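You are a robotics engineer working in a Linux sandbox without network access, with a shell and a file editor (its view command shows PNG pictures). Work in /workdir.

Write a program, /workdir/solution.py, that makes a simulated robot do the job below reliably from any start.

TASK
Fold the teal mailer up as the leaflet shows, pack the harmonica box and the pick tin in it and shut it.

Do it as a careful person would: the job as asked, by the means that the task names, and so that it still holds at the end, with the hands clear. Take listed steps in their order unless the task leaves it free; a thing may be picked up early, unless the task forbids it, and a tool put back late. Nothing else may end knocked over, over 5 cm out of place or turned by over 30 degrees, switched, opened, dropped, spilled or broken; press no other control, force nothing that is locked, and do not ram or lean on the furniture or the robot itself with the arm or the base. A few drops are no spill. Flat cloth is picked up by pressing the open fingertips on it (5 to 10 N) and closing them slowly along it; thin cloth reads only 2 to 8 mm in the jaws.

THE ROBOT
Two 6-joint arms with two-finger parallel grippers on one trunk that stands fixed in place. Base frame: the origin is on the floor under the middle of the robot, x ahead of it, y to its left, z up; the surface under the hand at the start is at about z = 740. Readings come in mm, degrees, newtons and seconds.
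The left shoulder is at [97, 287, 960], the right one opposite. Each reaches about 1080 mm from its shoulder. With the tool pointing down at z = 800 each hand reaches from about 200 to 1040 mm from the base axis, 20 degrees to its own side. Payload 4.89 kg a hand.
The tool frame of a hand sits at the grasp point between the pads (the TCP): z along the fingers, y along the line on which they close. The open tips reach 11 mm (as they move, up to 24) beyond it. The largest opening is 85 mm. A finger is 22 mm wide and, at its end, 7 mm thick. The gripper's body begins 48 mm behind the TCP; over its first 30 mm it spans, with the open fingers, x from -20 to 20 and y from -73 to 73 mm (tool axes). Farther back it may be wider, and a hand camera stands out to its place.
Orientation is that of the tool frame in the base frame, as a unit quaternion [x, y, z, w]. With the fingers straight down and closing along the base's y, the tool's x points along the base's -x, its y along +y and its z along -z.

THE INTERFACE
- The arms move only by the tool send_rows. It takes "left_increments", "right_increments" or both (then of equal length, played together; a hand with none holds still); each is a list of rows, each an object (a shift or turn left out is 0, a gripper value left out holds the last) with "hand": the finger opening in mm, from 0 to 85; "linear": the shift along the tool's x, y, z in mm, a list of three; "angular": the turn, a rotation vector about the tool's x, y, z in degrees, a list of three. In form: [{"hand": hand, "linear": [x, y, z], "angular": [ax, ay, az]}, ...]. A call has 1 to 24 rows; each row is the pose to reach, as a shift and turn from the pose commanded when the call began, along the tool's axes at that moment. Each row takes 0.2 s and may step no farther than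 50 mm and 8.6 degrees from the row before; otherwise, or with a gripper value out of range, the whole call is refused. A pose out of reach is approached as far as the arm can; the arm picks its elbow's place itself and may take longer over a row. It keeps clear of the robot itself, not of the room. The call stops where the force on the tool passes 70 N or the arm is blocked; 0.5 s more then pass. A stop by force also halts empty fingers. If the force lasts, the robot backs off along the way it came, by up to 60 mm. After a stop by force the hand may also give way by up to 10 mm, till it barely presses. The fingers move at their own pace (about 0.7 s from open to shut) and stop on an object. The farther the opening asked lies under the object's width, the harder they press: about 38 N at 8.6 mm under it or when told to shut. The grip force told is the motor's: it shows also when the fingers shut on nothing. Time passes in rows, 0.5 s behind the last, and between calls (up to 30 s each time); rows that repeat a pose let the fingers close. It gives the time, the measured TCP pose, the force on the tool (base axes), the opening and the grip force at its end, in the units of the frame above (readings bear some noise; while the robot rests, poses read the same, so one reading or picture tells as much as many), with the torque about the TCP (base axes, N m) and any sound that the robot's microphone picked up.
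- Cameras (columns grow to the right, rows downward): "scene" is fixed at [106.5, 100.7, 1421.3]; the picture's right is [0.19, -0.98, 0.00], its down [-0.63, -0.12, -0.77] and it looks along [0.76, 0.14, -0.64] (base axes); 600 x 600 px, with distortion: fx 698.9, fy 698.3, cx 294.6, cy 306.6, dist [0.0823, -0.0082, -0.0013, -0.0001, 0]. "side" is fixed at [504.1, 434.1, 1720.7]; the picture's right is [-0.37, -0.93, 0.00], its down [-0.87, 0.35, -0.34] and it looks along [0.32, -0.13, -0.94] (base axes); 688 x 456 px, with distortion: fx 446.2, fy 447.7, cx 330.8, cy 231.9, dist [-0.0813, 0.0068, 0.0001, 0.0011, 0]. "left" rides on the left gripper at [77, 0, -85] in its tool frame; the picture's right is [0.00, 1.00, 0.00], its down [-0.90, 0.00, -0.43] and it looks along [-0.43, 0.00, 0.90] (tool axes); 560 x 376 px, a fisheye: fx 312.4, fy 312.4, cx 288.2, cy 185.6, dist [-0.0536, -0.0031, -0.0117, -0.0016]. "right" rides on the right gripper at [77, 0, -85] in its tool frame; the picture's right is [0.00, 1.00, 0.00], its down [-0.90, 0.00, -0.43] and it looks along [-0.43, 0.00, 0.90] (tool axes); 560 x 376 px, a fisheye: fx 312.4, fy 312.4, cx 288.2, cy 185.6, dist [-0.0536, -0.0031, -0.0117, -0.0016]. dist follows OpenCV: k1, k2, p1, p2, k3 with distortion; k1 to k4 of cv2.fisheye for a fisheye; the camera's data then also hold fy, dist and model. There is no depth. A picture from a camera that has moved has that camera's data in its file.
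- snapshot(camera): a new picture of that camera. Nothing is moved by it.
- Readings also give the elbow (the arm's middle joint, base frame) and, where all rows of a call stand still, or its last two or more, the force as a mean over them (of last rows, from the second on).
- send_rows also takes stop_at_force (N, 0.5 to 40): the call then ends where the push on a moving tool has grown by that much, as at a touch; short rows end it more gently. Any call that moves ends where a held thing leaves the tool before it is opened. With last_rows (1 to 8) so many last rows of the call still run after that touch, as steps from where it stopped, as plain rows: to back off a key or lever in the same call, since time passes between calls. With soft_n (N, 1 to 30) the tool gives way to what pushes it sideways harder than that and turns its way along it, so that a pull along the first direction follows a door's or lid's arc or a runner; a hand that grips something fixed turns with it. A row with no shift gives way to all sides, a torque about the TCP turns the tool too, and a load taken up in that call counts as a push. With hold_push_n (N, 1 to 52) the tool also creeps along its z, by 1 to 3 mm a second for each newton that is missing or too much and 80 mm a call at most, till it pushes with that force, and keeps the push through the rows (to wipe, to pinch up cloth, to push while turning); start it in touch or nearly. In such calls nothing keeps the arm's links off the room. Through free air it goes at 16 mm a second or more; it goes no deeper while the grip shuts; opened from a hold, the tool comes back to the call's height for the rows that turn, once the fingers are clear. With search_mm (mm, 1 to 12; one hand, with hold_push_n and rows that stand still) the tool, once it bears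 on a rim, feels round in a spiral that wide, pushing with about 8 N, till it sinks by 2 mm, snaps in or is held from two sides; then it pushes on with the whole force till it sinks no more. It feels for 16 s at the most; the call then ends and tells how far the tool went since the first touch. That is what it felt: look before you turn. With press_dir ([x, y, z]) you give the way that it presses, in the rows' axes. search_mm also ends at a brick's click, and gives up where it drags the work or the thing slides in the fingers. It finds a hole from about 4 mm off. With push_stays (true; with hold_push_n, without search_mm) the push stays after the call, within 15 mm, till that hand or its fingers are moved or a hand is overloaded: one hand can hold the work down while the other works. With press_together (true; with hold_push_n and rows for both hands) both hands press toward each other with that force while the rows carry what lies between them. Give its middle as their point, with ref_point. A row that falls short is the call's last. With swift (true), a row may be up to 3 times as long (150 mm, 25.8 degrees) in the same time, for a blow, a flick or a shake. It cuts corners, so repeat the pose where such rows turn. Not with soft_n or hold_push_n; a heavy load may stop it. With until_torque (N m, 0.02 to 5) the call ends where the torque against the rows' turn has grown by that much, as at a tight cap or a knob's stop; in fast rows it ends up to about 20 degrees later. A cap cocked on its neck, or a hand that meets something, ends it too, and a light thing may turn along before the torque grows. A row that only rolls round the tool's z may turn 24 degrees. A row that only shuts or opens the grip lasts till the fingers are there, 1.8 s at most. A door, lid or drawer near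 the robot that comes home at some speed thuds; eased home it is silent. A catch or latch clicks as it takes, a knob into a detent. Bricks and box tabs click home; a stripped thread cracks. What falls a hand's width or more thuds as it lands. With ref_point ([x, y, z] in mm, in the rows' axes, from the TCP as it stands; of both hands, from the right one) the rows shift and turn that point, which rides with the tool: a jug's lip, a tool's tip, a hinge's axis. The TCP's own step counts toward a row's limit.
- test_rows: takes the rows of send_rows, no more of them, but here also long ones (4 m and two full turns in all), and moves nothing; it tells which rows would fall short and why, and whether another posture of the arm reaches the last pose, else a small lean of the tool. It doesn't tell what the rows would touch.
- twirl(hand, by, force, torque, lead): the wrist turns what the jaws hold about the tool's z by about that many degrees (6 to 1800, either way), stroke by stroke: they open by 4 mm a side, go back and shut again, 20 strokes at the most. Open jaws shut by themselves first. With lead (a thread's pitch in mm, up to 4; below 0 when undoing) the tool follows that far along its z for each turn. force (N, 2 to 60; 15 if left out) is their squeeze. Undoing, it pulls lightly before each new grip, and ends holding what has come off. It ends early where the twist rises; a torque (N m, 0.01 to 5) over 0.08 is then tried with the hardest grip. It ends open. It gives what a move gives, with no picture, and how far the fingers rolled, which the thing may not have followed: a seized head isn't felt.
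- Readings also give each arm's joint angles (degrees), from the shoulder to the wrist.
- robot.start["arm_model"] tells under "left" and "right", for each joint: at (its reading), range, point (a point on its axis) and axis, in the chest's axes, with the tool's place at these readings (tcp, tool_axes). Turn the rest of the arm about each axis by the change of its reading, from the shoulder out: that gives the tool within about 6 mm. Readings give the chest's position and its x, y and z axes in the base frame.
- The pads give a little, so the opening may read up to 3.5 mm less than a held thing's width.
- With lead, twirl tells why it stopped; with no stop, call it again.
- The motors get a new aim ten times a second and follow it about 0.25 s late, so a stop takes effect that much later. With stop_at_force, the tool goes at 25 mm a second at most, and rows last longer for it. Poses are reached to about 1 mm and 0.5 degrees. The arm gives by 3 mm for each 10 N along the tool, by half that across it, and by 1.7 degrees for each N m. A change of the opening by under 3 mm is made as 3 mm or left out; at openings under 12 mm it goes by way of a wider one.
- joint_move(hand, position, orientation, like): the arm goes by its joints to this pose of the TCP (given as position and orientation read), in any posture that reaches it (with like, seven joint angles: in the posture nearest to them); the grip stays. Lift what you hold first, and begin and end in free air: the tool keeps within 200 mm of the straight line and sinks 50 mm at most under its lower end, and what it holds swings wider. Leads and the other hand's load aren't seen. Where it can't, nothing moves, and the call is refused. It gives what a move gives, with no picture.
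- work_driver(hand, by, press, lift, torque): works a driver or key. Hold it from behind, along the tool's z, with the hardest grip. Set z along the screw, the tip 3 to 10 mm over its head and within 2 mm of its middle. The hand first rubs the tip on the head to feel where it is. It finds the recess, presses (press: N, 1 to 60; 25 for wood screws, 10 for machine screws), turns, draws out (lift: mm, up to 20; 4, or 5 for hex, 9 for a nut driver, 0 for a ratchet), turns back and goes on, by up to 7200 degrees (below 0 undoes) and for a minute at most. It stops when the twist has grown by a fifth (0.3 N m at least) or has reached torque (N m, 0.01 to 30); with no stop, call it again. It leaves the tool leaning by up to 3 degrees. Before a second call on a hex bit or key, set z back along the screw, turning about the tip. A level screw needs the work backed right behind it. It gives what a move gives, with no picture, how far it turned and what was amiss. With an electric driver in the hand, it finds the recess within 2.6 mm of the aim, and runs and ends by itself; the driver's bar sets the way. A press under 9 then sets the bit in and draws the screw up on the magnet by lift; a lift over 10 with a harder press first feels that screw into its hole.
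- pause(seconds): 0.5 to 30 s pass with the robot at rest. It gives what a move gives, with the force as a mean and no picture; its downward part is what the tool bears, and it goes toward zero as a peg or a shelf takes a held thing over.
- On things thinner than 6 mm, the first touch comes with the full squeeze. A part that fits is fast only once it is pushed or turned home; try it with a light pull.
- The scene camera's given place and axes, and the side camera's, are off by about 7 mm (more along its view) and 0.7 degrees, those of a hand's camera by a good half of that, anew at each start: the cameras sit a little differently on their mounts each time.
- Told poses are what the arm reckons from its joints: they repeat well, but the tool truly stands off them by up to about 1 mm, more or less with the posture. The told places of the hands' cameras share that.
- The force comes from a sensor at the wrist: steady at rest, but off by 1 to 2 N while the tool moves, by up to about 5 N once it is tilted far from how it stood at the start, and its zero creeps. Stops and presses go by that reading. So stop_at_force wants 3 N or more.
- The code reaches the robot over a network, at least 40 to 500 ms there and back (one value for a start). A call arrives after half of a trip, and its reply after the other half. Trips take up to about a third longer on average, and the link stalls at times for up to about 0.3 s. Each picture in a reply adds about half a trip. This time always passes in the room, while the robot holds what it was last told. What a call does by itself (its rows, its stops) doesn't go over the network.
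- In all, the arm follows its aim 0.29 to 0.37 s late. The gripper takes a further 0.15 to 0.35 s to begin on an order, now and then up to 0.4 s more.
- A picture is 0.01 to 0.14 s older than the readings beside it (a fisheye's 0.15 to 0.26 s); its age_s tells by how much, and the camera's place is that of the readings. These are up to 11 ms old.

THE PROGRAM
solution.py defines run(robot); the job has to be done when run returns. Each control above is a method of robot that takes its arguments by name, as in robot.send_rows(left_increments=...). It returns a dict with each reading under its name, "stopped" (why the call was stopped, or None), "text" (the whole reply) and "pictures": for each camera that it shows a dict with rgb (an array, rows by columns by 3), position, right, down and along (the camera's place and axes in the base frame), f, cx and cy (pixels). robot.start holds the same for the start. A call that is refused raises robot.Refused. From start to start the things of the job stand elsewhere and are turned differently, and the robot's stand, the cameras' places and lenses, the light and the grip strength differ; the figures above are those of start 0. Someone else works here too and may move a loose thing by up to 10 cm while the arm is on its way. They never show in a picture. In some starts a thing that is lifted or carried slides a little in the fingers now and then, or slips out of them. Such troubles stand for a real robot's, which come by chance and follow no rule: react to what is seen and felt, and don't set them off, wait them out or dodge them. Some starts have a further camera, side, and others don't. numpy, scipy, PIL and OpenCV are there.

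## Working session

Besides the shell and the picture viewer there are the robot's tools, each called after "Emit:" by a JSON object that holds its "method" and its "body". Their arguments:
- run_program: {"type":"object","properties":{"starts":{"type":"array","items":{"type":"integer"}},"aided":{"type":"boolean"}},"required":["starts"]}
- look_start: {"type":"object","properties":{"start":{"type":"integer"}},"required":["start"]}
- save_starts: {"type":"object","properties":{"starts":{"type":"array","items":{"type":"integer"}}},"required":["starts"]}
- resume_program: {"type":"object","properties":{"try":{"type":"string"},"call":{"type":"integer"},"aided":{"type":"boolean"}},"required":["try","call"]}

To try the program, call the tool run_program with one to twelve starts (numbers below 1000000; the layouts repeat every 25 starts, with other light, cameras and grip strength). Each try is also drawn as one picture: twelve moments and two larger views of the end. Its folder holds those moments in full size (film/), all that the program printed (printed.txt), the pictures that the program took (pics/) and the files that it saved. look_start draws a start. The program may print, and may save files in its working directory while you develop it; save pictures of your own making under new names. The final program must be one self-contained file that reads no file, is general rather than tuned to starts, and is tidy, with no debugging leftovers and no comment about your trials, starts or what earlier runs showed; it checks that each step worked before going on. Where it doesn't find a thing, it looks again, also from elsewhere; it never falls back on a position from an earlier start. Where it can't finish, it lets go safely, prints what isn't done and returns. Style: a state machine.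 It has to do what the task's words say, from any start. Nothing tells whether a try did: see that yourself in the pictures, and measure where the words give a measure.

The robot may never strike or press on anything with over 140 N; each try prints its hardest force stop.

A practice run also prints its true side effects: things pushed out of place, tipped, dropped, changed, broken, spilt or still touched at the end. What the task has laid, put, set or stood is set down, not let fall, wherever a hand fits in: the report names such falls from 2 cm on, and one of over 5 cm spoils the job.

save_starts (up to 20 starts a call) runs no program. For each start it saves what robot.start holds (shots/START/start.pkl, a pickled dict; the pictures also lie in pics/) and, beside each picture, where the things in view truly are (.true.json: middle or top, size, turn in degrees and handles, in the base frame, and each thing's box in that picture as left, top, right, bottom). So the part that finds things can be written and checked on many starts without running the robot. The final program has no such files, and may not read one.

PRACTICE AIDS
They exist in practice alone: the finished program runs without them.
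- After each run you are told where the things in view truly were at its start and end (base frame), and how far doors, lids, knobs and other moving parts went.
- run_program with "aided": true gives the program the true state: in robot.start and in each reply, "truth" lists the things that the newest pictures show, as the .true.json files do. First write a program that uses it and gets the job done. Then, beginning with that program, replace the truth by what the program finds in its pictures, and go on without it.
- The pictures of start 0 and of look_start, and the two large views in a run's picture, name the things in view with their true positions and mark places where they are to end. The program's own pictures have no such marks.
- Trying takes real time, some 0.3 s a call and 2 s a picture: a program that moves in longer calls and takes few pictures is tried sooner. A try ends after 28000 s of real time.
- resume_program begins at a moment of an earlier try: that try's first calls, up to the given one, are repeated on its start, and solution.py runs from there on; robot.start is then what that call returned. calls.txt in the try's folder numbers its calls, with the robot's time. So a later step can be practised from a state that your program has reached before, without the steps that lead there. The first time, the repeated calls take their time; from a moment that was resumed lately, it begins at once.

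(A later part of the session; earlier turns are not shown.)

Emit:
{"method": "run_program", "body": {"starts": [424,426,427,428,430,434,436,437,439,441,443,444], "aided": false}}

```text
start 424: the program ran to its end; ended at 468 s after 286 calls; force stops 0; side effects: none; picture: runs/043_start424/film.png
truly, at the start (base frame, mm): teal mailer middle [735.0, 338.0, 741.0], turned -159.0 degrees; harmonica box middle [1032.0, 505.0, 750.0], turned -180.0 degrees; teal mailer inside top [737.0, 335.0, 743.0], turned -159.0 degrees; pick tin middle [630.0, 103.0, 748.0], turned -26.0 degrees; yellow patch plug middle [654.0, -68.0, 747.0], turned -43.0 degrees; yellow patch plug middle [682.0, -96.0, 747.0], turned -43.0 degrees; blue patch plug middle [710.0, -124.0, 747.0], turned -43.0 degrees; yellow patch lead middle [581.0, -169.0, 743.0]; blue patch plug middle [739.0, -152.0, 747.0], turned -43.0 degrees; blue patch lead middle [637.0, -225.0, 743.0]; purple patch plug middle [767.0, -181.0, 747.0], turned -43.0 degrees; teal mailer right front ear middle [616.0, 372.0, 741.0], turned to -0.0 degrees (shut 90.0, open 0.0); teal mailer right lid wing middle [702.0, 165.0, 741.0], turned to 0.0 degrees (shut 90.0, open 0.0); purple patch plug middle [795.0, -209.0, 747.0], turned -43.0 degrees; teal mailer front wall middle [708.0, 409.0, 741.0], turned to 0.0 degrees (shut 90.0, open 0.0); purple patch lead middle [694.0, -282.0, 743.0]
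truly, at the end (base frame, mm): teal mailer middle [542.0, 128.0, 741.0], turned -97.0 degrees; harmonica box middle [536.0, 133.0, 770.0], turned 83.0 degrees; teal mailer inside top [546.0, 128.0, 743.0], turned -97.0 degrees; pick tin middle [534.0, 129.0, 751.0], turned 83.0 degrees; teal mailer left wall top middle [552.0, 208.0, 802.0], turned to 92.5 degrees (shut 90.0, open 0.0); teal mailer left outer wall middle [553.0, 211.0, 772.0], turned to 89.6 degrees (shut 90.0, open 0.0); teal mailer left lid wing middle [553.0, 194.0, 779.0], turned to 103.2 degrees (shut 90.0, open 0.0); teal mailer left inner wall middle [552.0, 204.0, 773.0], turned to 86.8 degrees (shut 90.0, open 0.0); teal mailer left front ear middle [526.0, 211.0, 771.0], turned to 89.4 degrees (shut 90.0, open 0.0); teal mailer left back ear middle [577.0, 204.0, 770.0], turned to 89.4 degrees (shut 90.0, open 0.0); teal mailer right wall top middle [532.0, 49.0, 802.0], turned to 94.7 degrees (shut 90.0, open 0.0); teal mailer lid middle [543.0, 128.0, 800.0], turned to 91.5 degrees (shut 90.0, open 0.0); teal mailer tuck flap middle [500.0, 134.0, 771.0], turned to 88.1 degrees (shut 90.0, open 0.0); teal mailer front wall middle [497.0, 134.0, 772.0], turned to 89.2 degrees (shut 90.0, open 0.0); teal mailer right lid wing middle [536.0, 61.0, 779.0], turned to 101.3 degrees (shut 90.0, open 0.0); teal mailer back wall middle [587.0, 122.0, 772.0], turned to 91.2 degrees (shut 90.0, open 0.0)
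truly, parts that move: teal mailer right front ear turns from 90 (shut) to 0 (open) degrees: -0 at the start, -0 to 89.5 on the way, 89.4 at the end; teal mailer right lid wing turns from 90 (shut) to 0 (open) degrees: 0 at the start, -1.4 to 172 on the way, 101.3 at the end; teal mailer front wall turns from 90 (shut) to 0 (open) degrees: 0 at the start, 0 to 90.1 on the way, 89.2 at the end; teal mailer back wall turns from 90 (shut) to 0 (open) degrees: -0 at the start, -0 to 91.3 on the way, 91.2 at the end; teal mailer left back ear turns from 90 (shut) to 0 (open) degrees: 0 at the start, 0 to 89.8 on the way, 89.4 at the end; teal mailer lid turns from 90 (shut) to 0 (open) degrees: -0 at the start, -25.5 to 91.5 on the way, 91.5 at the end; teal mailer right back ear turns from 90 (shut) to 0 (open) degrees: 0 at the start, 0 to 89.6 on the way, 89.4 at the end; teal mailer left outer wall turns from 90 (shut) to 0 (open) degrees: -0 at the start, -0 to 90.3 on the way, 89.6 at the end
pack item: the left hand has lost its hold
check packed: the harmonica box is not in the mailer
pack item: the left hand has lost its hold
check packed: the harmonica box is not in the mailer
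The mailer is packed and shut.

start 426: the program ran to its end; ended at 403 s after 234 calls; force stops 0; side effects: none; picture: runs/043_start426/film.png
truly, at the start (base frame, mm): teal mailer middle [834.0, 340.0, 741.0], turned -141.0 degrees; harmonica box middle [1071.0, 558.0, 750.0], turned -66.0 degrees; teal mailer inside top [836.0, 337.0, 743.0], turned -141.0 degrees; pick tin middle [634.0, 65.0, 748.0], turned -22.0 degrees; yellow patch plug middle [724.0, -68.0, 747.0], turned -43.0 degrees; yellow patch lead middle [652.0, -169.0, 743.0]; yellow patch plug middle [753.0, -96.0, 747.0], turned -43.0 degrees; teal mailer right front ear middle [709.0, 334.0, 741.0], turned to -0.0 degrees (shut 90.0, open 0.0); teal mailer front wall middle [785.0, 398.0, 741.0], turned to 0.0 degrees (shut 90.0, open 0.0); blue patch plug middle [781.0, -124.0, 747.0], turned -43.0 degrees; blue patch lead middle [708.0, -225.0, 743.0]; teal mailer right inner wall middle [694.0, 225.0, 741.0], turned to -0.0 degrees (shut 90.0, open 0.0); teal mailer left front ear middle [863.0, 460.0, 741.0], turned to -0.0 degrees (shut 90.0, open 0.0); blue patch plug middle [809.0, -152.0, 747.0], turned -43.0 degrees; teal mailer right wall top middle [719.0, 246.0, 741.0], turned to -0.0 degrees (shut 90.0, open 0.0)
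truly, at the end (base frame, mm): teal mailer middle [577.0, 96.0, 741.0], turned -99.0 degrees; harmonica box middle [571.0, 99.0, 770.0], turned -99.0 degrees; teal mailer inside top [581.0, 95.0, 743.0], turned -99.0 degrees; pick tin middle [570.0, 97.0, 751.0], turned 82.0 degrees; teal mailer left wall top middle [589.0, 175.0, 802.0], turned to 93.7 degrees (shut 90.0, open 0.0); teal mailer left outer wall middle [590.0, 178.0, 772.0], turned to 89.6 degrees (shut 90.0, open 0.0); teal mailer left lid wing middle [589.0, 161.0, 779.0], turned to 103.2 degrees (shut 90.0, open 0.0); teal mailer left inner wall middle [589.0, 171.0, 772.0], turned to 85.6 degrees (shut 90.0, open 0.0); teal mailer left front ear middle [563.0, 179.0, 771.0], turned to 89.4 degrees (shut 90.0, open 0.0); teal mailer left back ear middle [614.0, 171.0, 770.0], turned to 89.4 degrees (shut 90.0, open 0.0); teal mailer right wall top middle [565.0, 16.0, 802.0], turned to 94.6 degrees (shut 90.0, open 0.0); teal mailer lid middle [577.0, 95.0, 800.0], turned to 91.5 degrees (shut 90.0, open 0.0); teal mailer tuck flap middle [535.0, 102.0, 771.0], turned to 88.1 degrees (shut 90.0, open 0.0); teal mailer right lid wing middle [569.0, 28.0, 779.0], turned to 101.2 degrees (shut 90.0, open 0.0); teal mailer front wall middle [532.0, 102.0, 772.0], turned to 89.2 degrees (shut 90.0, open 0.0); teal mailer back wall middle [622.0, 89.0, 772.0], turned to 91.2 degrees (shut 90.0, open 0.0)
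truly, parts that move: teal mailer right front ear turns from 90 (shut) to 0 (open) degrees: -0 at the start, -0 to 89.4 on the way, 89.4 at the end; teal mailer front wall turns from 90 (shut) to 0 (open) degrees: 0 at the start, -0.4 to 90.1 on the way, 89.2 at the end; teal mailer right inner wall turns from 90 (shut) to 0 (open) degrees: -0 at the start, -0 to 110.1 on the way, 84.7 at the end; teal mailer left front ear turns from 90 (shut) to 0 (open) degrees: -0 at the start, -0 to 89.9 on the way, 89.4 at the end; teal mailer right wall top turns from 90 (shut) to 0 (open) degrees: -0 at the start, -0 to 98.5 on the way, 94.6 at the end; teal mailer back wall turns from 90 (shut) to 0 (open) degrees: -0 at the start, -0 to 91.3 on the way, 91.2 at the end; teal mailer right outer wall turns from 90 (shut) to 0 (open) degrees: -0 at the start, -0 to 90 on the way, 89.9 at the end; teal mailer right back ear turns from 90 (shut) to 0 (open) degrees: 0 at the start, 0 to 89.4 on the way, 89.4 at the end
The mailer is packed and shut.

start 427: the program ran to its end; ended at 471 s after 240 calls; force stops 0; side effects: none; picture: runs/043_start427/film.png
truly, at the start (base frame, mm): teal mailer middle [767.0, 331.0, 741.0], turned -128.0 degrees; harmonica box middle [1040.0, 521.0, 750.0], turned 9.0 degrees; teal mailer inside top [770.0, 329.0, 743.0], turned -128.0 degrees; pick tin middle [592.0, 90.0, 748.0], turned 23.0 degrees; yellow patch plug middle [654.0, -68.0, 747.0], turned -43.0 degrees; yellow patch plug middle [682.0, -96.0, 747.0], turned -43.0 degrees; yellow patch lead middle [581.0, -169.0, 743.0]; blue patch plug middle [710.0, -124.0, 747.0], turned -43.0 degrees; blue patch plug middle [739.0, -152.0, 747.0], turned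 -43.0 degrees; teal mailer right inner wall middle [655.0, 189.0, 741.0], turned to -0.0 degrees (shut 90.0, open 0.0); blue patch lead middle [637.0, -225.0, 743.0]; teal mailer front wall middle [707.0, 378.0, 741.0], turned to 0.0 degrees (shut 90.0, open 0.0); teal mailer right front ear middle [647.0, 299.0, 741.0], turned to -0.0 degrees (shut 90.0, open 0.0); teal mailer right wall top middle [676.0, 215.0, 741.0], turned to -0.0 degrees (shut 90.0, open 0.0); purple patch plug middle [767.0, -181.0, 747.0], turned -43.0 degrees; teal mailer left front ear middle [770.0, 456.0, 741.0], turned to -0.0 degrees (shut 90.0, open 0.0)
truly, at the end (base frame, mm): teal mailer middle [541.0, 129.0, 741.0], turned -99.0 degrees; harmonica box middle [531.0, 130.0, 770.0], turned -99.0 degrees; teal mailer inside top [545.0, 128.0, 743.0], turned -99.0 degrees; pick tin middle [533.0, 130.0, 751.0], turned 81.0 degrees; teal mailer left wall top middle [554.0, 208.0, 803.0], turned to 88.7 degrees (shut 90.0, open 0.0); teal mailer left outer wall middle [554.0, 212.0, 772.0], turned to 89.5 degrees (shut 90.0, open 0.0); teal mailer left lid wing middle [554.0, 195.0, 779.0], turned to 103.2 degrees (shut 90.0, open 0.0); teal mailer left inner wall middle [553.0, 205.0, 773.0], turned to 90.6 degrees (shut 90.0, open 0.0); teal mailer left front ear middle [528.0, 212.0, 771.0], turned to 89.4 degrees (shut 90.0, open 0.0); teal mailer left back ear middle [579.0, 204.0, 770.0], turned to 89.4 degrees (shut 90.0, open 0.0); teal mailer right wall top middle [528.0, 50.0, 802.0], turned to 92.0 degrees (shut 90.0, open 0.0); teal mailer lid middle [541.0, 129.0, 800.0], turned to 91.5 degrees (shut 90.0, open 0.0); teal mailer tuck flap middle [499.0, 136.0, 771.0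], turned to 88.1 degrees (shut 90.0, open 0.0); teal mailer front wall middle [496.0, 137.0, 772.0], turned to 89.2 degrees (shut 90.0, open 0.0); teal mailer right lid wing middle [532.0, 62.0, 779.0], turned to 101.4 degrees (shut 90.0, open 0.0); teal mailer back wall middle [585.0, 122.0, 772.0], turned to 91.2 degrees (shut 90.0, open 0.0)
truly, parts that move: teal mailer right inner wall turns from 90 (shut) to 0 (open) degrees: -0 at the start, -0 to 109.4 on the way, 87.3 at the end; teal mailer front wall turns from 90 (shut) to 0 (open) degrees: 0 at the start, -0.4 to 90.1 on the way, 89.2 at the end; teal mailer right front ear turns from 90 (shut) to 0 (open) degrees: -0 at the start, -0 to 89.8 on the way, 89.6 at the end; teal mailer right wall top turns from 90 (shut) to 0 (open) degrees: -0 at the start, -0 to 98.5 on the way, 92 at the end; teal mailer left front ear turns from 90 (shut) to 0 (open) degrees: -0 at the start, -0 to 89.8 on the way, 89.4 at the end; teal mailer back wall turns from 90 (shut) to 0 (open) degrees: -0 at the start, -0 to 91.3 on the way, 91.2 at the end; teal mailer right back ear turns from 90 (shut) to 0 (open) degrees: 0 at the start, 0 to 89.9 on the way, 89.6 at the end; teal mailer lid turns from 90 (shut) to 0 (open) degrees: -0 at the start, -25.3 to 91.5 on the way, 91.5 at the end
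The mailer is packed and shut.

start 428: the program ran to its end; ended at 461 s after 238 calls; force stops 0; side effects: none; picture: runs/043_start428/film.png
truly, at the start (base frame, mm): teal mailer middle [731.0, 369.0, 741.0], turned -128.0 degrees; harmonica box middle [1038.0, 623.0, 750.0], turned -126.0 degrees; teal mailer inside top [734.0, 367.0, 743.0], turned -128.0 degrees; pick tin middle [530.0, 107.0, 748.0], turned -102.0 degrees; yellow patch plug middle [654.0, -68.0, 747.0], turned -43.0 degrees; yellow patch plug middle [682.0, -96.0, 747.0], turned -43.0 degrees; yellow patch lead middle [581.0, -169.0, 743.0]; blue patch plug middle [710.0, -124.0, 747.0], turned -43.0 degrees; blue patch plug middle [739.0, -152.0, 747.0], turned -43.0 degrees; blue patch lead middle [637.0, -225.0, 743.0]; teal mailer right inner wall middle [620.0, 227.0, 741.0], turned to -0.0 degrees (shut 90.0, open 0.0); purple patch plug middle [767.0, -181.0, 747.0], turned -43.0 degrees; teal mailer right front ear middle [611.0, 337.0, 741.0], turned to -0.0 degrees (shut 90.0, open 0.0); teal mailer right wall top middle [640.0, 253.0, 741.0], turned to -0.0 degrees (shut 90.0, open 0.0); teal mailer front wall middle [672.0, 416.0, 741.0], turned to 0.0 degrees (shut 90.0, open 0.0); purple patch lead middle [694.0, -282.0, 743.0]
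truly, at the end (base frame, mm): teal mailer middle [540.0, 132.0, 741.0], turned -100.0 degrees; harmonica box middle [535.0, 136.0, 770.0], turned 80.0 degrees; teal mailer inside top [544.0, 131.0, 743.0], turned -100.0 degrees; pick tin middle [533.0, 134.0, 751.0], turned -99.0 degrees; teal mailer left wall top middle [554.0, 211.0, 802.0], turned to 94.8 degrees (shut 90.0, open 0.0); teal mailer left outer wall middle [555.0, 214.0, 772.0], turned to 89.6 degrees (shut 90.0, open 0.0); teal mailer left lid wing middle [554.0, 198.0, 779.0], turned to 103.2 degrees (shut 90.0, open 0.0); teal mailer left inner wall middle [554.0, 207.0, 772.0], turned to 84.5 degrees (shut 90.0, open 0.0); teal mailer left front ear middle [528.0, 216.0, 771.0], turned to 89.4 degrees (shut 90.0, open 0.0); teal mailer left back ear middle [579.0, 207.0, 770.0], turned to 89.4 degrees (shut 90.0, open 0.0); teal mailer right wall top middle [526.0, 53.0, 802.0], turned to 93.8 degrees (shut 90.0, open 0.0); teal mailer lid middle [541.0, 132.0, 800.0], turned to 91.5 degrees (shut 90.0, open 0.0); teal mailer tuck flap middle [498.0, 140.0, 771.0], turned to 88.1 degrees (shut 90.0, open 0.0); teal mailer front wall middle [495.0, 140.0, 772.0], turned to 89.2 degrees (shut 90.0, open 0.0); teal mailer right lid wing middle [531.0, 65.0, 779.0], turned to 100.9 degrees (shut 90.0, open 0.0); teal mailer back wall middle [585.0, 124.0, 772.0], turned to 91.2 degrees (shut 90.0, open 0.0)
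truly, parts that move: teal mailer right inner wall turns from 90 (shut) to 0 (open) degrees: -0 at the start, -0 to 109.4 on the way, 85.6 at the end; teal mailer right front ear turns from 90 (shut) to 0 (open) degrees: -0 at the start, -0 to 89.8 on the way, 89.4 at the end; teal mailer right wall top turns from 90 (shut) to 0 (open) degrees: -0 at the start, -0 to 98.5 on the way, 93.8 at the end; teal mailer front wall turns from 90 (shut) to 0 (open) degrees: 0 at the start, -0.1 to 90 on the way, 89.2 at the end; teal mailer back wall turns from 90 (shut) to 0 (open) degrees: -0 at the start, -0 to 91.3 on the way, 91.2 at the end; teal mailer right back ear turns from 90 (shut) to 0 (open) degrees: 0 at the start, 0 to 89.9 on the way, 89.4 at the end; teal mailer left back ear turns from 90 (shut) to 0 (open) degrees: 0 at the start, 0 to 89.8 on the way, 89.4 at the end; teal mailer lid turns from 90 (shut) to 0 (open) degrees: -0 at the start, -25.5 to 91.5 on the way, 91.5 at the end
The mailer is packed and shut.

start 430: the program ran to its end; ended at 396 s after 242 calls; force stops 0; side effects: none; picture: runs/043_start430/film.png
truly, at the start (base frame, mm): teal mailer middle [765.0, 341.0, 741.0], turned -155.0 degrees; harmonica box middle [1045.0, 556.0, 750.0], turned 164.0 degrees; teal mailer inside top [766.0, 337.0, 743.0], turned -155.0 degrees; pick tin middle [574.0, 65.0, 748.0], turned 31.0 degrees; yellow patch plug middle [654.0, -68.0, 747.0], turned -43.0 degrees; yellow patch plug middle [682.0, -96.0, 747.0], turned -43.0 degrees; yellow patch lead middle [581.0, -169.0, 743.0]; blue patch plug middle [710.0, -124.0, 747.0], turned -43.0 degrees; teal mailer right front ear middle [643.0, 365.0, 741.0], turned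 to -0.0 degrees (shut 90.0, open 0.0); blue patch lead middle [637.0, -225.0, 743.0]; blue patch plug middle [739.0, -152.0, 747.0], turned -43.0 degrees; teal mailer front wall middle [732.0, 409.0, 741.0], turned to 0.0 degrees (shut 90.0, open 0.0); purple patch plug middle [767.0, -181.0, 747.0], turned -43.0 degrees; teal mailer left front ear middle [823.0, 451.0, 741.0], turned to -0.0 degrees (shut 90.0, open 0.0); purple patch lead middle [694.0, -282.0, 743.0]; teal mailer right outer wall middle [662.0, 292.0, 741.0], turned to -0.0 degrees (shut 90.0, open 0.0)
truly, at the end (base frame, mm): teal mailer middle [542.0, 129.0, 741.0], turned -99.0 degrees; harmonica box middle [535.0, 131.0, 770.0], turned 81.0 degrees; teal mailer inside top [546.0, 129.0, 743.0], turned -99.0 degrees; pick tin middle [536.0, 130.0, 751.0], turned 82.0 degrees; teal mailer left wall top middle [554.0, 209.0, 802.0], turned to 94.7 degrees (shut 90.0, open 0.0); teal mailer left outer wall middle [554.0, 212.0, 772.0], turned to 89.6 degrees (shut 90.0, open 0.0); teal mailer left lid wing middle [554.0, 195.0, 779.0], turned to 103.2 degrees (shut 90.0, open 0.0); teal mailer left inner wall middle [553.0, 205.0, 772.0], turned to 84.6 degrees (shut 90.0, open 0.0); teal mailer left front ear middle [528.0, 213.0, 771.0], turned to 89.4 degrees (shut 90.0, open 0.0); teal mailer left back ear middle [579.0, 205.0, 770.0], turned to 89.4 degrees (shut 90.0, open 0.0); teal mailer right wall top middle [530.0, 50.0, 803.0], turned to 89.7 degrees (shut 90.0, open 0.0); teal mailer lid middle [542.0, 129.0, 800.0], turned to 91.5 degrees (shut 90.0, open 0.0); teal mailer tuck flap middle [500.0, 136.0, 771.0], turned to 88.1 degrees (shut 90.0, open 0.0); teal mailer front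 wall middle [497.0, 136.0, 772.0], turned to 89.2 degrees (shut 90.0, open 0.0); teal mailer right lid wing middle [534.0, 62.0, 779.0], turned to 100.6 degrees (shut 90.0, open 0.0); teal mailer back wall middle [586.0, 123.0, 772.0], turned to 91.2 degrees (shut 90.0, open 0.0)
truly, parts that move: teal mailer right front ear turns from 90 (shut) to 0 (open) degrees: -0 at the start, -0 to 90 on the way, 89.9 at the end; teal mailer front wall turns from 90 (shut) to 0 (open) degrees: 0 at the start, -0.1 to 90 on the way, 89.2 at the end; teal mailer left front ear turns from 90 (shut) to 0 (open) degrees: -0 at the start, -0 to 89.8 on the way, 89.4 at the end; teal mailer right outer wall turns from 90 (shut) to 0 (open) degrees: -0 at the start, -0 to 90.4 on the way, 90.4 at the end; teal mailer back wall turns from 90 (shut) to 0 (open) degrees: -0 at the start, -0 to 91.3 on the way, 91.2 at the end; teal mailer left back ear turns from 90 (shut) to 0 (open) degrees: 0 at the start, 0 to 89.8 on the way, 89.4 at the end; teal mailer lid turns from 90 (shut) to 0 (open) degrees: -0 at the start, -25.2 to 91.5 on the way, 91.5 at the end; teal mailer right back ear turns from 90 (shut) to 0 (open) degrees: 0 at the start, 0 to 89.9 on the way, 89.8 at the end
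The mailer is packed and shut.

start 434: the program ran to its end; ended at 401 s after 250 calls; force stops 0; side effects: none; picture: runs/043_start434/film.png
truly, at the start (base frame, mm): teal mailer middle [801.0, 291.0, 741.0], turned -85.0 degrees; harmonica box middle [1051.0, 517.0, 750.0], turned 70.0 degrees; teal mailer inside top [805.0, 291.0, 743.0], turned -85.0 degrees; pick tin middle [576.0, 96.0, 748.0], turned -5.0 degrees; yellow patch plug middle [654.0, -68.0, 747.0], turned -43.0 degrees; yellow patch plug middle [682.0, -96.0, 747.0], turned -43.0 degrees; yellow patch lead middle [581.0, -169.0, 743.0]; blue patch plug middle [710.0, -124.0, 747.0], turned -43.0 degrees; teal mailer left front ear middle [718.0, 384.0, 741.0], turned to -0.0 degrees (shut 90.0, open 0.0); teal mailer right front ear middle [734.0, 185.0, 741.0], turned to -0.0 degrees (shut 90.0, open 0.0); blue patch plug middle [739.0, -152.0, 747.0], turned -43.0 degrees; blue patch lead middle [637.0, -225.0, 743.0]; teal mailer right inner wall middle [815.0, 110.0, 741.0], turned to -0.0 degrees (shut 90.0, open 0.0); teal mailer right wall top middle [813.0, 143.0, 741.0], turned to -0.0 degrees (shut 90.0, open 0.0); teal mailer left inner wall middle [786.0, 471.0, 741.0], turned to -0.0 degrees (shut 90.0, open 0.0); teal mailer left wall top middle [789.0, 438.0, 741.0], turned to -0.0 degrees (shut 90.0, open 0.0)
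truly, at the end (base frame, mm): teal mailer middle [540.0, 131.0, 742.0], turned -100.0 degrees; harmonica box middle [531.0, 132.0, 771.0], turned -99.0 degrees; teal mailer inside top [544.0, 130.0, 743.0], turned -100.0 degrees; pick tin middle [531.0, 131.0, 752.0], turned 80.0 degrees; teal mailer left wall top middle [553.0, 210.0, 802.0], turned to 94.8 degrees (shut 90.0, open 0.0); teal mailer left outer wall middle [554.0, 213.0, 772.0], turned to 89.6 degrees (shut 90.0, open 0.0); teal mailer left lid wing middle [553.0, 196.0, 779.0], turned to 103.2 degrees (shut 90.0, open 0.0); teal mailer left inner wall middle [553.0, 206.0, 772.0], turned to 84.5 degrees (shut 90.0, open 0.0); teal mailer left front ear middle [528.0, 214.0, 771.0], turned to 89.4 degrees (shut 90.0, open 0.0); teal mailer left back ear middle [578.0, 205.0, 770.0], turned to 89.4 degrees (shut 90.0, open 0.0); teal mailer right wall top middle [526.0, 52.0, 802.0], turned to 94.5 degrees (shut 90.0, open 0.0); teal mailer lid middle [540.0, 131.0, 800.0], turned to 91.5 degrees (shut 90.0, open 0.0); teal mailer tuck flap middle [497.0, 138.0, 771.0], turned to 88.1 degrees (shut 90.0, open 0.0); teal mailer front wall middle [494.0, 138.0, 772.0], turned to 89.2 degrees (shut 90.0, open 0.0); teal mailer right lid wing middle [530.0, 63.0, 779.0], turned to 101.0 degrees (shut 90.0, open 0.0); teal mailer back wall middle [584.0, 123.0, 772.0], turned to 91.2 degrees (shut 90.0, open 0.0)
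truly, parts that move: teal mailer left front ear turns from 90 (shut) to 0 (open) degrees: -0 at the start, -0 to 89.8 on the way, 89.4 at the end; teal mailer right front ear turns from 90 (shut) to 0 (open) degrees: -0 at the start, -0 to 89.8 on the way, 89.4 at the end; teal mailer right inner wall turns from 90 (shut) to 0 (open) degrees: -0 at the start, -0 to 110.1 on the way, 84.8 at the end; teal mailer right wall top turns from 90 (shut) to 0 (open) degrees: -0 at the start, -0 to 98.5 on the way, 94.5 at the end; teal mailer left inner wall turns from 90 (shut) to 0 (open) degrees: -0 at the start, -0 to 110 on the way, 84.5 at the end; teal mailer left wall top turns from 90 (shut) to 0 (open) degrees: -0 at the start, -0 to 98.1 on the way, 94.8 at the end; teal mailer back wall turns from 90 (shut) to 0 (open) degrees: -0 at the start, -0 to 91.3 on the way, 91.2 at the end; teal mailer front wall turns from 90 (shut) to 0 (open) degrees: 0 at the start, -0.6 to 90 on the way, 89.2 at the end
The mailer is packed and shut.

start 436: the program ran to its end; ended at 369 s after 232 calls; force stops 0; side effects: none; picture: runs/043_start436/film.png
truly, at the start (base frame, mm): teal mailer middle [748.0, 294.0, 741.0], turned -141.0 degrees; harmonica box middle [1043.0, 561.0, 750.0], turned -22.0 degrees; teal mailer inside top [751.0, 291.0, 743.0], turned -141.0 degrees; pick tin middle [600.0, 32.0, 748.0], turned -162.0 degrees; yellow patch plug middle [689.0, -103.0, 747.0], turned -43.0 degrees; teal mailer right inner wall middle [608.0, 180.0, 741.0], turned to -0.0 degrees (shut 90.0, open 0.0); yellow patch plug middle [717.0, -131.0, 747.0], turned -43.0 degrees; yellow patch lead middle [616.0, -205.0, 743.0]; teal mailer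 right wall top middle [634.0, 200.0, 741.0], turned to -0.0 degrees (shut 90.0, open 0.0); teal mailer right back ear middle [718.0, 174.0, 741.0], turned to 0.0 degrees (shut 90.0, open 0.0); blue patch plug middle [746.0, -159.0, 747.0], turned -43.0 degrees; teal mailer right lid wing middle [770.0, 119.0, 741.0], turned to 0.0 degrees (shut 90.0, open 0.0); teal mailer right outer wall middle [660.0, 222.0, 741.0], turned to -0.0 degrees (shut 90.0, open 0.0); teal mailer front wall middle [700.0, 353.0, 741.0], turned to 0.0 degrees (shut 90.0, open 0.0); teal mailer right front ear middle [624.0, 289.0, 741.0], turned to -0.0 degrees (shut 90.0, open 0.0); blue patch plug middle [774.0, -188.0, 747.0], turned -43.0 degrees
truly, at the end (base frame, mm): teal mailer middle [575.0, 99.0, 741.0], turned -100.0 degrees; harmonica box middle [569.0, 102.0, 770.0], turned -101.0 degrees; teal mailer inside top [579.0, 98.0, 743.0], turned -100.0 degrees; pick tin middle [568.0, 99.0, 751.0], turned -100.0 degrees; teal mailer left wall top middle [589.0, 178.0, 803.0], turned to 88.5 degrees (shut 90.0, open 0.0); teal mailer left outer wall middle [590.0, 181.0, 772.0], turned to 89.5 degrees (shut 90.0, open 0.0); teal mailer left lid wing middle [589.0, 165.0, 779.0], turned to 103.2 degrees (shut 90.0, open 0.0); teal mailer left inner wall middle [589.0, 174.0, 773.0], turned to 90.8 degrees (shut 90.0, open 0.0); teal mailer left front ear middle [564.0, 182.0, 771.0], turned to 89.4 degrees (shut 90.0, open 0.0); teal mailer left back ear middle [614.0, 173.0, 770.0], turned to 89.4 degrees (shut 90.0, open 0.0); teal mailer right wall top middle [561.0, 20.0, 802.0], turned to 94.0 degrees (shut 90.0, open 0.0); teal mailer lid middle [576.0, 99.0, 800.0],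 turned to 91.5 degrees (shut 90.0, open 0.0); teal mailer tuck flap middle [533.0, 107.0, 771.0], turned to 88.1 degrees (shut 90.0, open 0.0); teal mailer front wall middle [530.0, 107.0, 772.0], turned to 89.2 degrees (shut 90.0, open 0.0); teal mailer right lid wing middle [565.0, 32.0, 779.0], turned to 101.1 degrees (shut 90.0, open 0.0); teal mailer back wall middle [619.0, 91.0, 772.0], turned to 91.2 degrees (shut 90.0, open 0.0)
truly, parts that move: teal mailer right inner wall turns from 90 (shut) to 0 (open) degrees: -0 at the start, -0 to 109.4 on the way, 85.3 at the end; teal mailer right wall top turns from 90 (shut) to 0 (open) degrees: -0 at the start, -0 to 98.5 on the way, 94 at the end; teal mailer right back ear turns from 90 (shut) to 0 (open) degrees: 0 at the start, 0 to 89.8 on the way, 89.4 at the end; teal mailer right lid wing turns from 90 (shut) to 0 (open) degrees: 0 at the start, -1.5 to 172 on the way, 101.1 at the end; teal mailer right outer wall turns from 90 (shut) to 0 (open) degrees: -0 at the start, -0 to 90.3 on the way, 89.6 at the end; teal mailer front wall turns from 90 (shut) to 0 (open) degrees: 0 at the start, -0.4 to 90 on the way, 89.2 at the end; teal mailer right front ear turns from 90 (shut) to 0 (open) degrees: -0 at the start, -0 to 89.8 on the way, 89.4 at the end; teal mailer back wall turns from 90 (shut) to 0 (open) degrees: -0 at the start, -0 to 91.3 on the way, 91.2 at the end
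The mailer is packed and shut.

start 437: the program ran to its end; ended at 384 s after 247 calls; force stops 0; side effects: none; picture: runs/043_start437/film.png
truly, at the start (base frame, mm): teal mailer middle [762.0, 335.0, 741.0], turned -176.0 degrees; harmonica box middle [1044.0, 557.0, 750.0], turned -70.0 degrees; teal mailer inside top [762.0, 331.0, 743.0], turned -176.0 degrees; pick tin middle [575.0, 135.0, 748.0], turned 68.0 degrees; yellow patch plug middle [654.0, -68.0, 747.0], turned -43.0 degrees; yellow patch plug middle [682.0, -96.0, 747.0], turned -43.0 degrees; yellow patch lead middle [581.0, -169.0, 743.0]; blue patch plug middle [710.0, -124.0, 747.0], turned -43.0 degrees; blue patch lead middle [637.0, -225.0, 743.0]; blue patch plug middle [739.0, -152.0, 747.0], turned -43.0 degrees; purple patch plug middle [767.0, -181.0, 747.0], turned -43.0 degrees; teal mailer right lid wing middle [680.0, 178.0, 741.0], turned to 0.0 degrees (shut 90.0, open 0.0); teal mailer right inner wall middle [582.0, 321.0, 741.0], turned to -0.0 degrees (shut 90.0, open 0.0); teal mailer right front ear middle [657.0, 401.0, 741.0], turned to -0.0 degrees (shut 90.0, open 0.0); teal mailer tuck flap middle [779.0, 114.0, 741.0], turned to -0.0 degrees (shut 90.0, open 0.0); purple patch lead middle [694.0, -282.0, 743.0]
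truly, at the end (base frame, mm): teal mailer middle [539.0, 133.0, 741.0], turned -98.0 degrees; harmonica box middle [532.0, 136.0, 770.0], turned -98.0 degrees; teal mailer inside top [543.0, 132.0, 743.0], turned -98.0 degrees; pick tin middle [532.0, 134.0, 751.0], turned 82.0 degrees; teal mailer left wall top middle [551.0, 212.0, 802.0], turned to 92.8 degrees (shut 90.0, open 0.0); teal mailer left outer wall middle [551.0, 216.0, 772.0], turned to 89.6 degrees (shut 90.0, open 0.0); teal mailer left lid wing middle [551.0, 199.0, 779.0], turned to 103.1 degrees (shut 90.0, open 0.0); teal mailer left inner wall middle [550.0, 208.0, 773.0], turned to 86.5 degrees (shut 90.0, open 0.0); teal mailer left front ear middle [525.0, 216.0, 771.0], turned to 89.4 degrees (shut 90.0, open 0.0); teal mailer left back ear middle [576.0, 209.0, 770.0], turned to 89.4 degrees (shut 90.0, open 0.0); teal mailer right wall top middle [528.0, 53.0, 802.0], turned to 94.3 degrees (shut 90.0, open 0.0); teal mailer lid middle [540.0, 133.0, 800.0], turned to 91.5 degrees (shut 90.0, open 0.0); teal mailer tuck flap middle [497.0, 139.0, 771.0], turned to 88.1 degrees (shut 90.0, open 0.0); teal mailer front wall middle [494.0, 139.0, 772.0], turned to 89.2 degrees (shut 90.0, open 0.0); teal mailer right lid wing middle [532.0, 65.0, 779.0], turned to 100.4 degrees (shut 90.0, open 0.0); teal mailer back wall middle [584.0, 126.0, 772.0], turned to 91.2 degrees (shut 90.0, open 0.0)
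truly, parts that move: teal mailer right lid wing turns from 90 (shut) to 0 (open) degrees: 0 at the start, -1.5 to 172 on the way, 100.4 at the end; teal mailer right inner wall turns from 90 (shut) to 0 (open) degrees: -0 at the start, -0 to 109.2 on the way, 85 at the end; teal mailer right front ear turns from 90 (shut) to 0 (open) degrees: -0 at the start, -0 to 89.8 on the way, 89.4 at the end; teal mailer tuck flap turns from 90 (shut) to 0 (open) degrees: -0 at the start, -0 to 114.4 on the way, 88.1 at the end; teal mailer back wall turns from 90 (shut) to 0 (open) degrees: -0 at the start, -0 to 91.3 on the way, 91.2 at the end; teal mailer left back ear turns from 90 (shut) to 0 (open) degrees: 0 at the start, 0 to 89.8 on the way, 89.4 at the end; teal mailer right back ear turns from 90 (shut) to 0 (open) degrees: 0 at the start, 0 to 89.9 on the way, 89.4 at the end; teal mailer lid turns from 90 (shut) to 0 (open) degrees: -0 at the start, -25.8 to 91.5 on the way, 91.5 at the end
The mailer is packed and shut.

start 439: the program ran to its end; ended at 414 s after 256 calls; force stops 0; side effects: none; picture: runs/043_start439/film.png
truly, at the start (base frame, mm): teal mailer middle [785.0, 345.0, 741.0], turned -142.0 degrees; harmonica box middle [1030.0, 528.0, 750.0], turned -84.0 degrees; teal mailer inside top [788.0, 342.0, 743.0], turned -142.0 degrees; pick tin middle [564.0, 127.0, 748.0], turned -85.0 degrees; yellow patch plug middle [689.0, -32.0, 747.0], turned -43.0 degrees; yellow patch plug middle [717.0, -60.0, 747.0], turned -43.0 degrees; yellow patch lead middle [616.0, -134.0, 743.0]; teal mailer right inner wall middle [643.0, 234.0, 741.0], turned to -0.0 degrees (shut 90.0, open 0.0); blue patch plug middle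 [746.0, -89.0, 747.0], turned -43.0 degrees; teal mailer right wall top middle [669.0, 255.0, 741.0], turned to -0.0 degrees (shut 90.0, open 0.0); blue patch lead middle [673.0, -190.0, 743.0]; blue patch plug middle [774.0, -117.0, 747.0], turned -43.0 degrees; teal mailer right front ear middle [661.0, 343.0, 741.0], turned to -0.0 degrees (shut 90.0, open 0.0); teal mailer right back ear middle [752.0, 226.0, 741.0], turned to 0.0 degrees (shut 90.0, open 0.0); teal mailer right outer wall middle [695.0, 275.0, 741.0], turned to -0.0 degrees (shut 90.0, open 0.0); teal mailer right lid wing middle [803.0, 170.0, 741.0], turned to 0.0 degrees (shut 90.0, open 0.0)
truly, at the end (base frame, mm): teal mailer middle [541.0, 128.0, 742.0], turned -100.0 degrees; harmonica box middle [536.0, 131.0, 770.0], turned -101.0 degrees; teal mailer inside top [545.0, 127.0, 743.0], turned -100.0 degrees; pick tin middle [534.0, 129.0, 751.0], turned 82.0 degrees; teal mailer left wall top middle [555.0, 207.0, 802.0], turned to 94.8 degrees (shut 90.0, open 0.0); teal mailer left outer wall middle [556.0, 210.0, 772.0], turned to 89.6 degrees (shut 90.0, open 0.0); teal mailer left lid wing middle [555.0, 194.0, 779.0], turned to 103.2 degrees (shut 90.0, open 0.0); teal mailer left inner wall middle [555.0, 203.0, 772.0], turned to 84.5 degrees (shut 90.0, open 0.0); teal mailer left front ear middle [530.0, 212.0, 771.0], turned to 89.4 degrees (shut 90.0, open 0.0); teal mailer left back ear middle [580.0, 202.0, 770.0], turned to 89.4 degrees (shut 90.0, open 0.0); teal mailer right wall top middle [526.0, 49.0, 802.0], turned to 92.0 degrees (shut 90.0, open 0.0); teal mailer lid middle [541.0, 128.0, 800.0], turned to 91.5 degrees (shut 90.0, open 0.0); teal mailer tuck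 flap middle [499.0, 136.0, 771.0], turned to 88.1 degrees (shut 90.0, open 0.0); teal mailer front wall middle [496.0, 136.0, 772.0], turned to 89.2 degrees (shut 90.0, open 0.0); teal mailer right lid wing middle [531.0, 61.0, 779.0], turned to 100.6 degrees (shut 90.0, open 0.0); teal mailer back wall middle [585.0, 120.0, 772.0], turned to 91.2 degrees (shut 90.0, open 0.0)
truly, parts that move: teal mailer right inner wall turns from 90 (shut) to 0 (open) degrees: -0 at the start, -0 to 110.1 on the way, 87.3 at the end; teal mailer right wall top turns from 90 (shut) to 0 (open) degrees: -0 at the start, -0 to 98.5 on the way, 92 at the end; teal mailer right front ear turns from 90 (shut) to 0 (open) degrees: -0 at the start, -0 to 89.9 on the way, 89.4 at the end; teal mailer right back ear turns from 90 (shut) to 0 (open) degrees: 0 at the start, 0 to 89.9 on the way, 89.4 at the end; teal mailer right outer wall turns from 90 (shut) to 0 (open) degrees: -0 at the start, -0 to 90.4 on the way, 89.7 at the end; teal mailer right lid wing turns from 90 (shut) to 0 (open) degrees: 0 at the start, -1.5 to 172 on the way, 100.6 at the end; teal mailer back wall turns from 90 (shut) to 0 (open) degrees: -0 at the start, -0 to 91.3 on the way, 91.2 at the end; teal mailer left back ear turns from 90 (shut) to 0 (open) degrees: 0 at the start, 0 to 89.7 on the way, 89.4 at the end
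pack item: the left hand's grip reads 28.1 mm
check packed: the harmonica box is not in the mailer
The mailer is packed and shut.

start 441: the program ran to its end; ended at 478 s after 248 calls; force stops 0; side effects: none; picture: runs/043_start441/film.png
truly, at the start (base frame, mm): teal mailer middle [725.0, 263.0, 741.0], turned 165.0 degrees; harmonica box middle [994.0, 565.0, 750.0], turned 115.0 degrees; teal mailer inside top [724.0, 259.0, 743.0], turned 165.0 degrees; pick tin middle [544.0, 81.0, 748.0], turned 148.0 degrees; yellow patch plug middle [654.0, -68.0, 747.0], turned -43.0 degrees; teal mailer right front ear middle [648.0, 360.0, 741.0], turned to -0.0 degrees (shut 90.0, open 0.0); yellow patch lead middle [581.0, -169.0, 743.0]; yellow patch plug middle [682.0, -96.0, 747.0], turned -43.0 degrees; blue patch plug middle [710.0, -124.0, 747.0], turned -43.0 degrees; teal mailer right wall top middle [582.0, 301.0, 741.0], turned to -0.0 degrees (shut 90.0, open 0.0); teal mailer right inner wall middle [550.0, 310.0, 741.0], turned to -0.0 degrees (shut 90.0, open 0.0); teal mailer front wall middle [745.0, 336.0, 741.0], turned to 0.0 degrees (shut 90.0, open 0.0); teal mailer tuck flap middle [668.0, 49.0, 741.0], turned to -0.0 degrees (shut 90.0, open 0.0); teal mailer right outer wall middle [615.0, 292.0, 741.0], turned to -0.0 degrees (shut 90.0, open 0.0); blue patch lead middle [637.0, -225.0, 743.0]; blue patch plug middle [739.0, -152.0, 747.0], turned -43.0 degrees
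truly, at the end (base frame, mm): teal mailer middle [541.0, 129.0, 741.0], turned -100.0 degrees; harmonica box middle [535.0, 131.0, 770.0], turned 80.0 degrees; teal mailer inside top [545.0, 128.0, 743.0], turned -100.0 degrees; pick tin middle [533.0, 130.0, 751.0], turned -98.0 degrees; teal mailer left wall top middle [555.0, 208.0, 802.0], turned to 94.4 degrees (shut 90.0, open 0.0); teal mailer left outer wall middle [556.0, 211.0, 772.0], turned to 89.6 degrees (shut 90.0, open 0.0); teal mailer left lid wing middle [555.0, 195.0, 779.0], turned to 103.3 degrees (shut 90.0, open 0.0); teal mailer left inner wall middle [554.0, 204.0, 772.0], turned to 84.9 degrees (shut 90.0, open 0.0); teal mailer left front ear middle [529.0, 213.0, 771.0], turned to 89.4 degrees (shut 90.0, open 0.0); teal mailer left back ear middle [580.0, 204.0, 770.0], turned to 89.4 degrees (shut 90.0, open 0.0); teal mailer right wall top middle [527.0, 50.0, 802.0], turned to 94.2 degrees (shut 90.0, open 0.0); teal mailer lid middle [541.0, 129.0, 800.0], turned to 91.5 degrees (shut 90.0, open 0.0); teal mailer tuck flap middle [499.0, 137.0, 771.0], turned to 88.1 degrees (shut 90.0, open 0.0); teal mailer front wall middle [496.0, 137.0, 772.0], turned to 89.2 degrees (shut 90.0, open 0.0); teal mailer right lid wing middle [531.0, 62.0, 779.0], turned to 101.2 degrees (shut 90.0, open 0.0); teal mailer back wall middle [585.0, 121.0, 772.0], turned to 91.2 degrees (shut 90.0, open 0.0)
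truly, parts that move: teal mailer right front ear turns from 90 (shut) to 0 (open) degrees: -0 at the start, -0 to 89.8 on the way, 89.4 at the end; teal mailer right wall top turns from 90 (shut) to 0 (open) degrees: -0 at the start, -0 to 98.6 on the way, 94.2 at the end; teal mailer right inner wall turns from 90 (shut) to 0 (open) degrees: -0 at the start, -0 to 108.4 on the way, 85.1 at the end; teal mailer front wall turns from 90 (shut) to 0 (open) degrees: 0 at the start, -0.2 to 90.2 on the way, 89.2 at the end; teal mailer tuck flap turns from 90 (shut) to 0 (open) degrees: -0 at the start, -0 to 115.4 on the way, 88.1 at the end; teal mailer right outer wall turns from 90 (shut) to 0 (open) degrees: -0 at the start, -0 to 90.3 on the way, 89.8 at the end; teal mailer back wall turns from 90 (shut) to 0 (open) degrees: -0 at the start, -0 to 91.3 on the way, 91.2 at the end; teal mailer left back ear turns from 90 (shut) to 0 (open) degrees: 0 at the start, 0 to 89.8 on the way, 89.4 at the end
The mailer is packed and shut.

start 443: the program ran to its end; ended at 478 s after 239 calls; force stops 0; side effects: none; picture: runs/043_start443/film.png
truly, at the start (base frame, mm): teal mailer middle [749.0, 309.0, 741.0], turned -150.0 degrees; harmonica box middle [1027.0, 500.0, 750.0], turned -8.0 degrees; teal mailer inside top [751.0, 306.0, 743.0], turned -150.0 degrees; pick tin middle [641.0, 118.0, 748.0], turned 5.0 degrees; yellow patch plug middle [654.0, -68.0, 747.0], turned -43.0 degrees; yellow patch plug middle [682.0, -96.0, 747.0], turned -43.0 degrees; blue patch plug middle [710.0, -124.0, 747.0], turned -43.0 degrees; yellow patch lead middle [581.0, -169.0, 743.0]; blue patch plug middle [739.0, -152.0, 747.0], turned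 -43.0 degrees; blue patch lead middle [637.0, -225.0, 743.0]; purple patch plug middle [767.0, -181.0, 747.0], turned -43.0 degrees; purple patch plug middle [795.0, -209.0, 747.0], turned -43.0 degrees; purple patch lead middle [694.0, -282.0, 743.0]; teal mailer right lid wing middle [742.0, 132.0, 741.0], turned to 0.0 degrees (shut 90.0, open 0.0); teal mailer right back ear middle [700.0, 195.0, 741.0], turned to 0.0 degrees (shut 90.0, open 0.0); teal mailer tuck flap middle [859.0, 118.0, 741.0], turned to -0.0 degrees (shut 90.0, open 0.0)
truly, at the end (base frame, mm): teal mailer middle [543.0, 131.0, 742.0], turned -101.0 degrees; harmonica box middle [536.0, 134.0, 771.0], turned -100.0 degrees; teal mailer inside top [547.0, 131.0, 743.0], turned -101.0 degrees; pick tin middle [535.0, 130.0, 752.0], turned 80.0 degrees; teal mailer left wall top middle [558.0, 210.0, 802.0], turned to 94.8 degrees (shut 90.0, open 0.0); teal mailer left outer wall middle [559.0, 214.0, 772.0], turned to 89.6 degrees (shut 90.0, open 0.0); teal mailer left lid wing middle [558.0, 197.0, 779.0], turned to 103.3 degrees (shut 90.0, open 0.0); teal mailer left inner wall middle [557.0, 207.0, 772.0], turned to 84.5 degrees (shut 90.0, open 0.0); teal mailer left front ear middle [532.0, 215.0, 771.0], turned to 89.4 degrees (shut 90.0, open 0.0); teal mailer left back ear middle [583.0, 206.0, 770.0], turned to 89.4 degrees (shut 90.0, open 0.0); teal mailer right wall top middle [529.0, 53.0, 802.0], turned to 92.1 degrees (shut 90.0, open 0.0); teal mailer lid middle [544.0, 131.0, 800.0], turned to 91.5 degrees (shut 90.0, open 0.0); teal mailer tuck flap middle [501.0, 139.0, 771.0], turned to 88.1 degrees (shut 90.0, open 0.0); teal mailer front wall middle [498.0, 140.0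, 772.0], turned to 89.2 degrees (shut 90.0, open 0.0); teal mailer right lid wing middle [533.0, 64.0, 779.0], turned to 101.1 degrees (shut 90.0, open 0.0); teal mailer back wall middle [588.0, 123.0, 772.0], turned to 91.2 degrees (shut 90.0, open 0.0)
truly, parts that move: teal mailer right lid wing turns from 90 (shut) to 0 (open) degrees: 0 at the start, -1 to 172 on the way, 101.1 at the end; teal mailer right back ear turns from 90 (shut) to 0 (open) degrees: 0 at the start, 0 to 89.4 on the way, 89.4 at the end; teal mailer tuck flap turns from 90 (shut) to 0 (open) degrees: -0 at the start, -0 to 115.4 on the way, 88.1 at the end; teal mailer back wall turns from 90 (shut) to 0 (open) degrees: -0 at the start, -0.1 to 91.3 on the way, 91.2 at the end; teal mailer left back ear turns from 90 (shut) to 0 (open) degrees: 0 at the start, 0 to 90 on the way, 89.4 at the end; teal mailer lid turns from 90 (shut) to 0 (open) degrees: -0 at the start, -25.3 to 91.5 on the way, 91.5 at the end; teal mailer front wall turns from 90 (shut) to 0 (open) degrees: 0 at the start, -0.4 to 90 on the way, 89.2 at the end; teal mailer left outer wall turns from 90 (shut) to 0 (open) degrees: -0 at the start, -0 to 90.4 on the way, 89.6 at the end
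The mailer is packed and shut.

start 444: the program ran to its end; ended at 426 s after 268 calls; force stops 0; side effects: none; picture: runs/043_start444/film.png
truly, at the start (base frame, mm): teal mailer middle [804.0, 291.0, 741.0], turned 176.0 degrees; harmonica box middle [990.0, 546.0, 750.0], turned -160.0 degrees; teal mailer inside top [803.0, 287.0, 743.0], turned 176.0 degrees; pick tin middle [551.0, 68.0, 748.0], turned -90.0 degrees; yellow patch plug middle [654.0, -68.0, 747.0], turned -43.0 degrees; yellow patch lead middle [581.0, -169.0, 743.0]; teal mailer right front ear middle [709.0, 371.0, 741.0], turned to -0.0 degrees (shut 90.0, open 0.0); yellow patch plug middle [682.0, -96.0, 747.0], turned -43.0 degrees; teal mailer right inner wall middle [623.0, 302.0, 741.0], turned to -0.0 degrees (shut 90.0, open 0.0); blue patch plug middle [710.0, -124.0, 747.0], turned -43.0 degrees; teal mailer right wall top middle [656.0, 300.0, 741.0], turned to -0.0 degrees (shut 90.0, open 0.0); blue patch lead middle [637.0, -225.0, 743.0]; teal mailer right outer wall middle [690.0, 298.0, 741.0], turned to -0.0 degrees (shut 90.0, open 0.0); blue patch plug middle [739.0, -152.0, 747.0], turned -43.0 degrees; teal mailer front wall middle [808.0, 366.0, 741.0], turned to 0.0 degrees (shut 90.0, open 0.0); purple patch plug middle [767.0, -181.0, 747.0], turned -43.0 degrees
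truly, at the end (base frame, mm): teal mailer middle [541.0, 132.0, 741.0], turned -99.0 degrees; harmonica box middle [534.0, 137.0, 770.0], turned 81.0 degrees; teal mailer inside top [545.0, 131.0, 743.0], turned -99.0 degrees; pick tin middle [533.0, 134.0, 751.0], turned 81.0 degrees; teal mailer left wall top middle [554.0, 211.0, 802.0], turned to 94.8 degrees (shut 90.0, open 0.0); teal mailer left outer wall middle [554.0, 215.0, 772.0], turned to 89.6 degrees (shut 90.0, open 0.0); teal mailer left lid wing middle [554.0, 198.0, 779.0], turned to 103.2 degrees (shut 90.0, open 0.0); teal mailer left inner wall middle [553.0, 208.0, 772.0], turned to 84.5 degrees (shut 90.0, open 0.0); teal mailer left front ear middle [528.0, 215.0, 771.0], turned to 89.4 degrees (shut 90.0, open 0.0); teal mailer left back ear middle [579.0, 207.0, 770.0], turned to 89.4 degrees (shut 90.0, open 0.0); teal mailer right wall top middle [529.0, 53.0, 802.0], turned to 94.6 degrees (shut 90.0, open 0.0); teal mailer lid middle [542.0, 132.0, 800.0], turned to 91.5 degrees (shut 90.0, open 0.0); teal mailer tuck flap middle [499.0, 139.0, 771.0], turned to 88.1 degrees (shut 90.0, open 0.0); teal mailer right lid wing middle [533.0, 65.0, 779.0], turned to 101.1 degrees (shut 90.0, open 0.0); teal mailer front wall middle [496.0, 139.0, 772.0], turned to 89.2 degrees (shut 90.0, open 0.0); teal mailer back wall middle [586.0, 125.0, 772.0], turned to 91.2 degrees (shut 90.0, open 0.0)
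truly, parts that move: teal mailer right front ear turns from 90 (shut) to 0 (open) degrees: -0 at the start, -0 to 89.4 on the way, 89.4 at the end; teal mailer right inner wall turns from 90 (shut) to 0 (open) degrees: -0 at the start, -0 to 109.1 on the way, 84.7 at the end; teal mailer right wall top turns from 90 (shut) to 0 (open) degrees: -0 at the start, -0 to 98.5 on the way, 94.6 at the end; teal mailer right outer wall turns from 90 (shut) to 0 (open) degrees: -0 at the start, -0 to 90 on the way, 89.6 at the end; teal mailer front wall turns from 90 (shut) to 0 (open) degrees: 0 at the start, -0.2 to 90.2 on the way, 89.2 at the end; teal mailer back wall turns from 90 (shut) to 0 (open) degrees: -0 at the start, -0 to 91.3 on the way, 91.2 at the end; teal mailer right back ear turns from 90 (shut) to 0 (open) degrees: 0 at the start, 0 to 89.5 on the way, 89.4 at the end; teal mailer left back ear turns from 90 (shut) to 0 (open) degrees: 0 at the start, 0 to 89.8 on the way, 89.4 at the end
pack item: the right hand's grip reads 56.4 mm
check packed: the pick tin is not in the mailer
The mailer is packed and shut.
```

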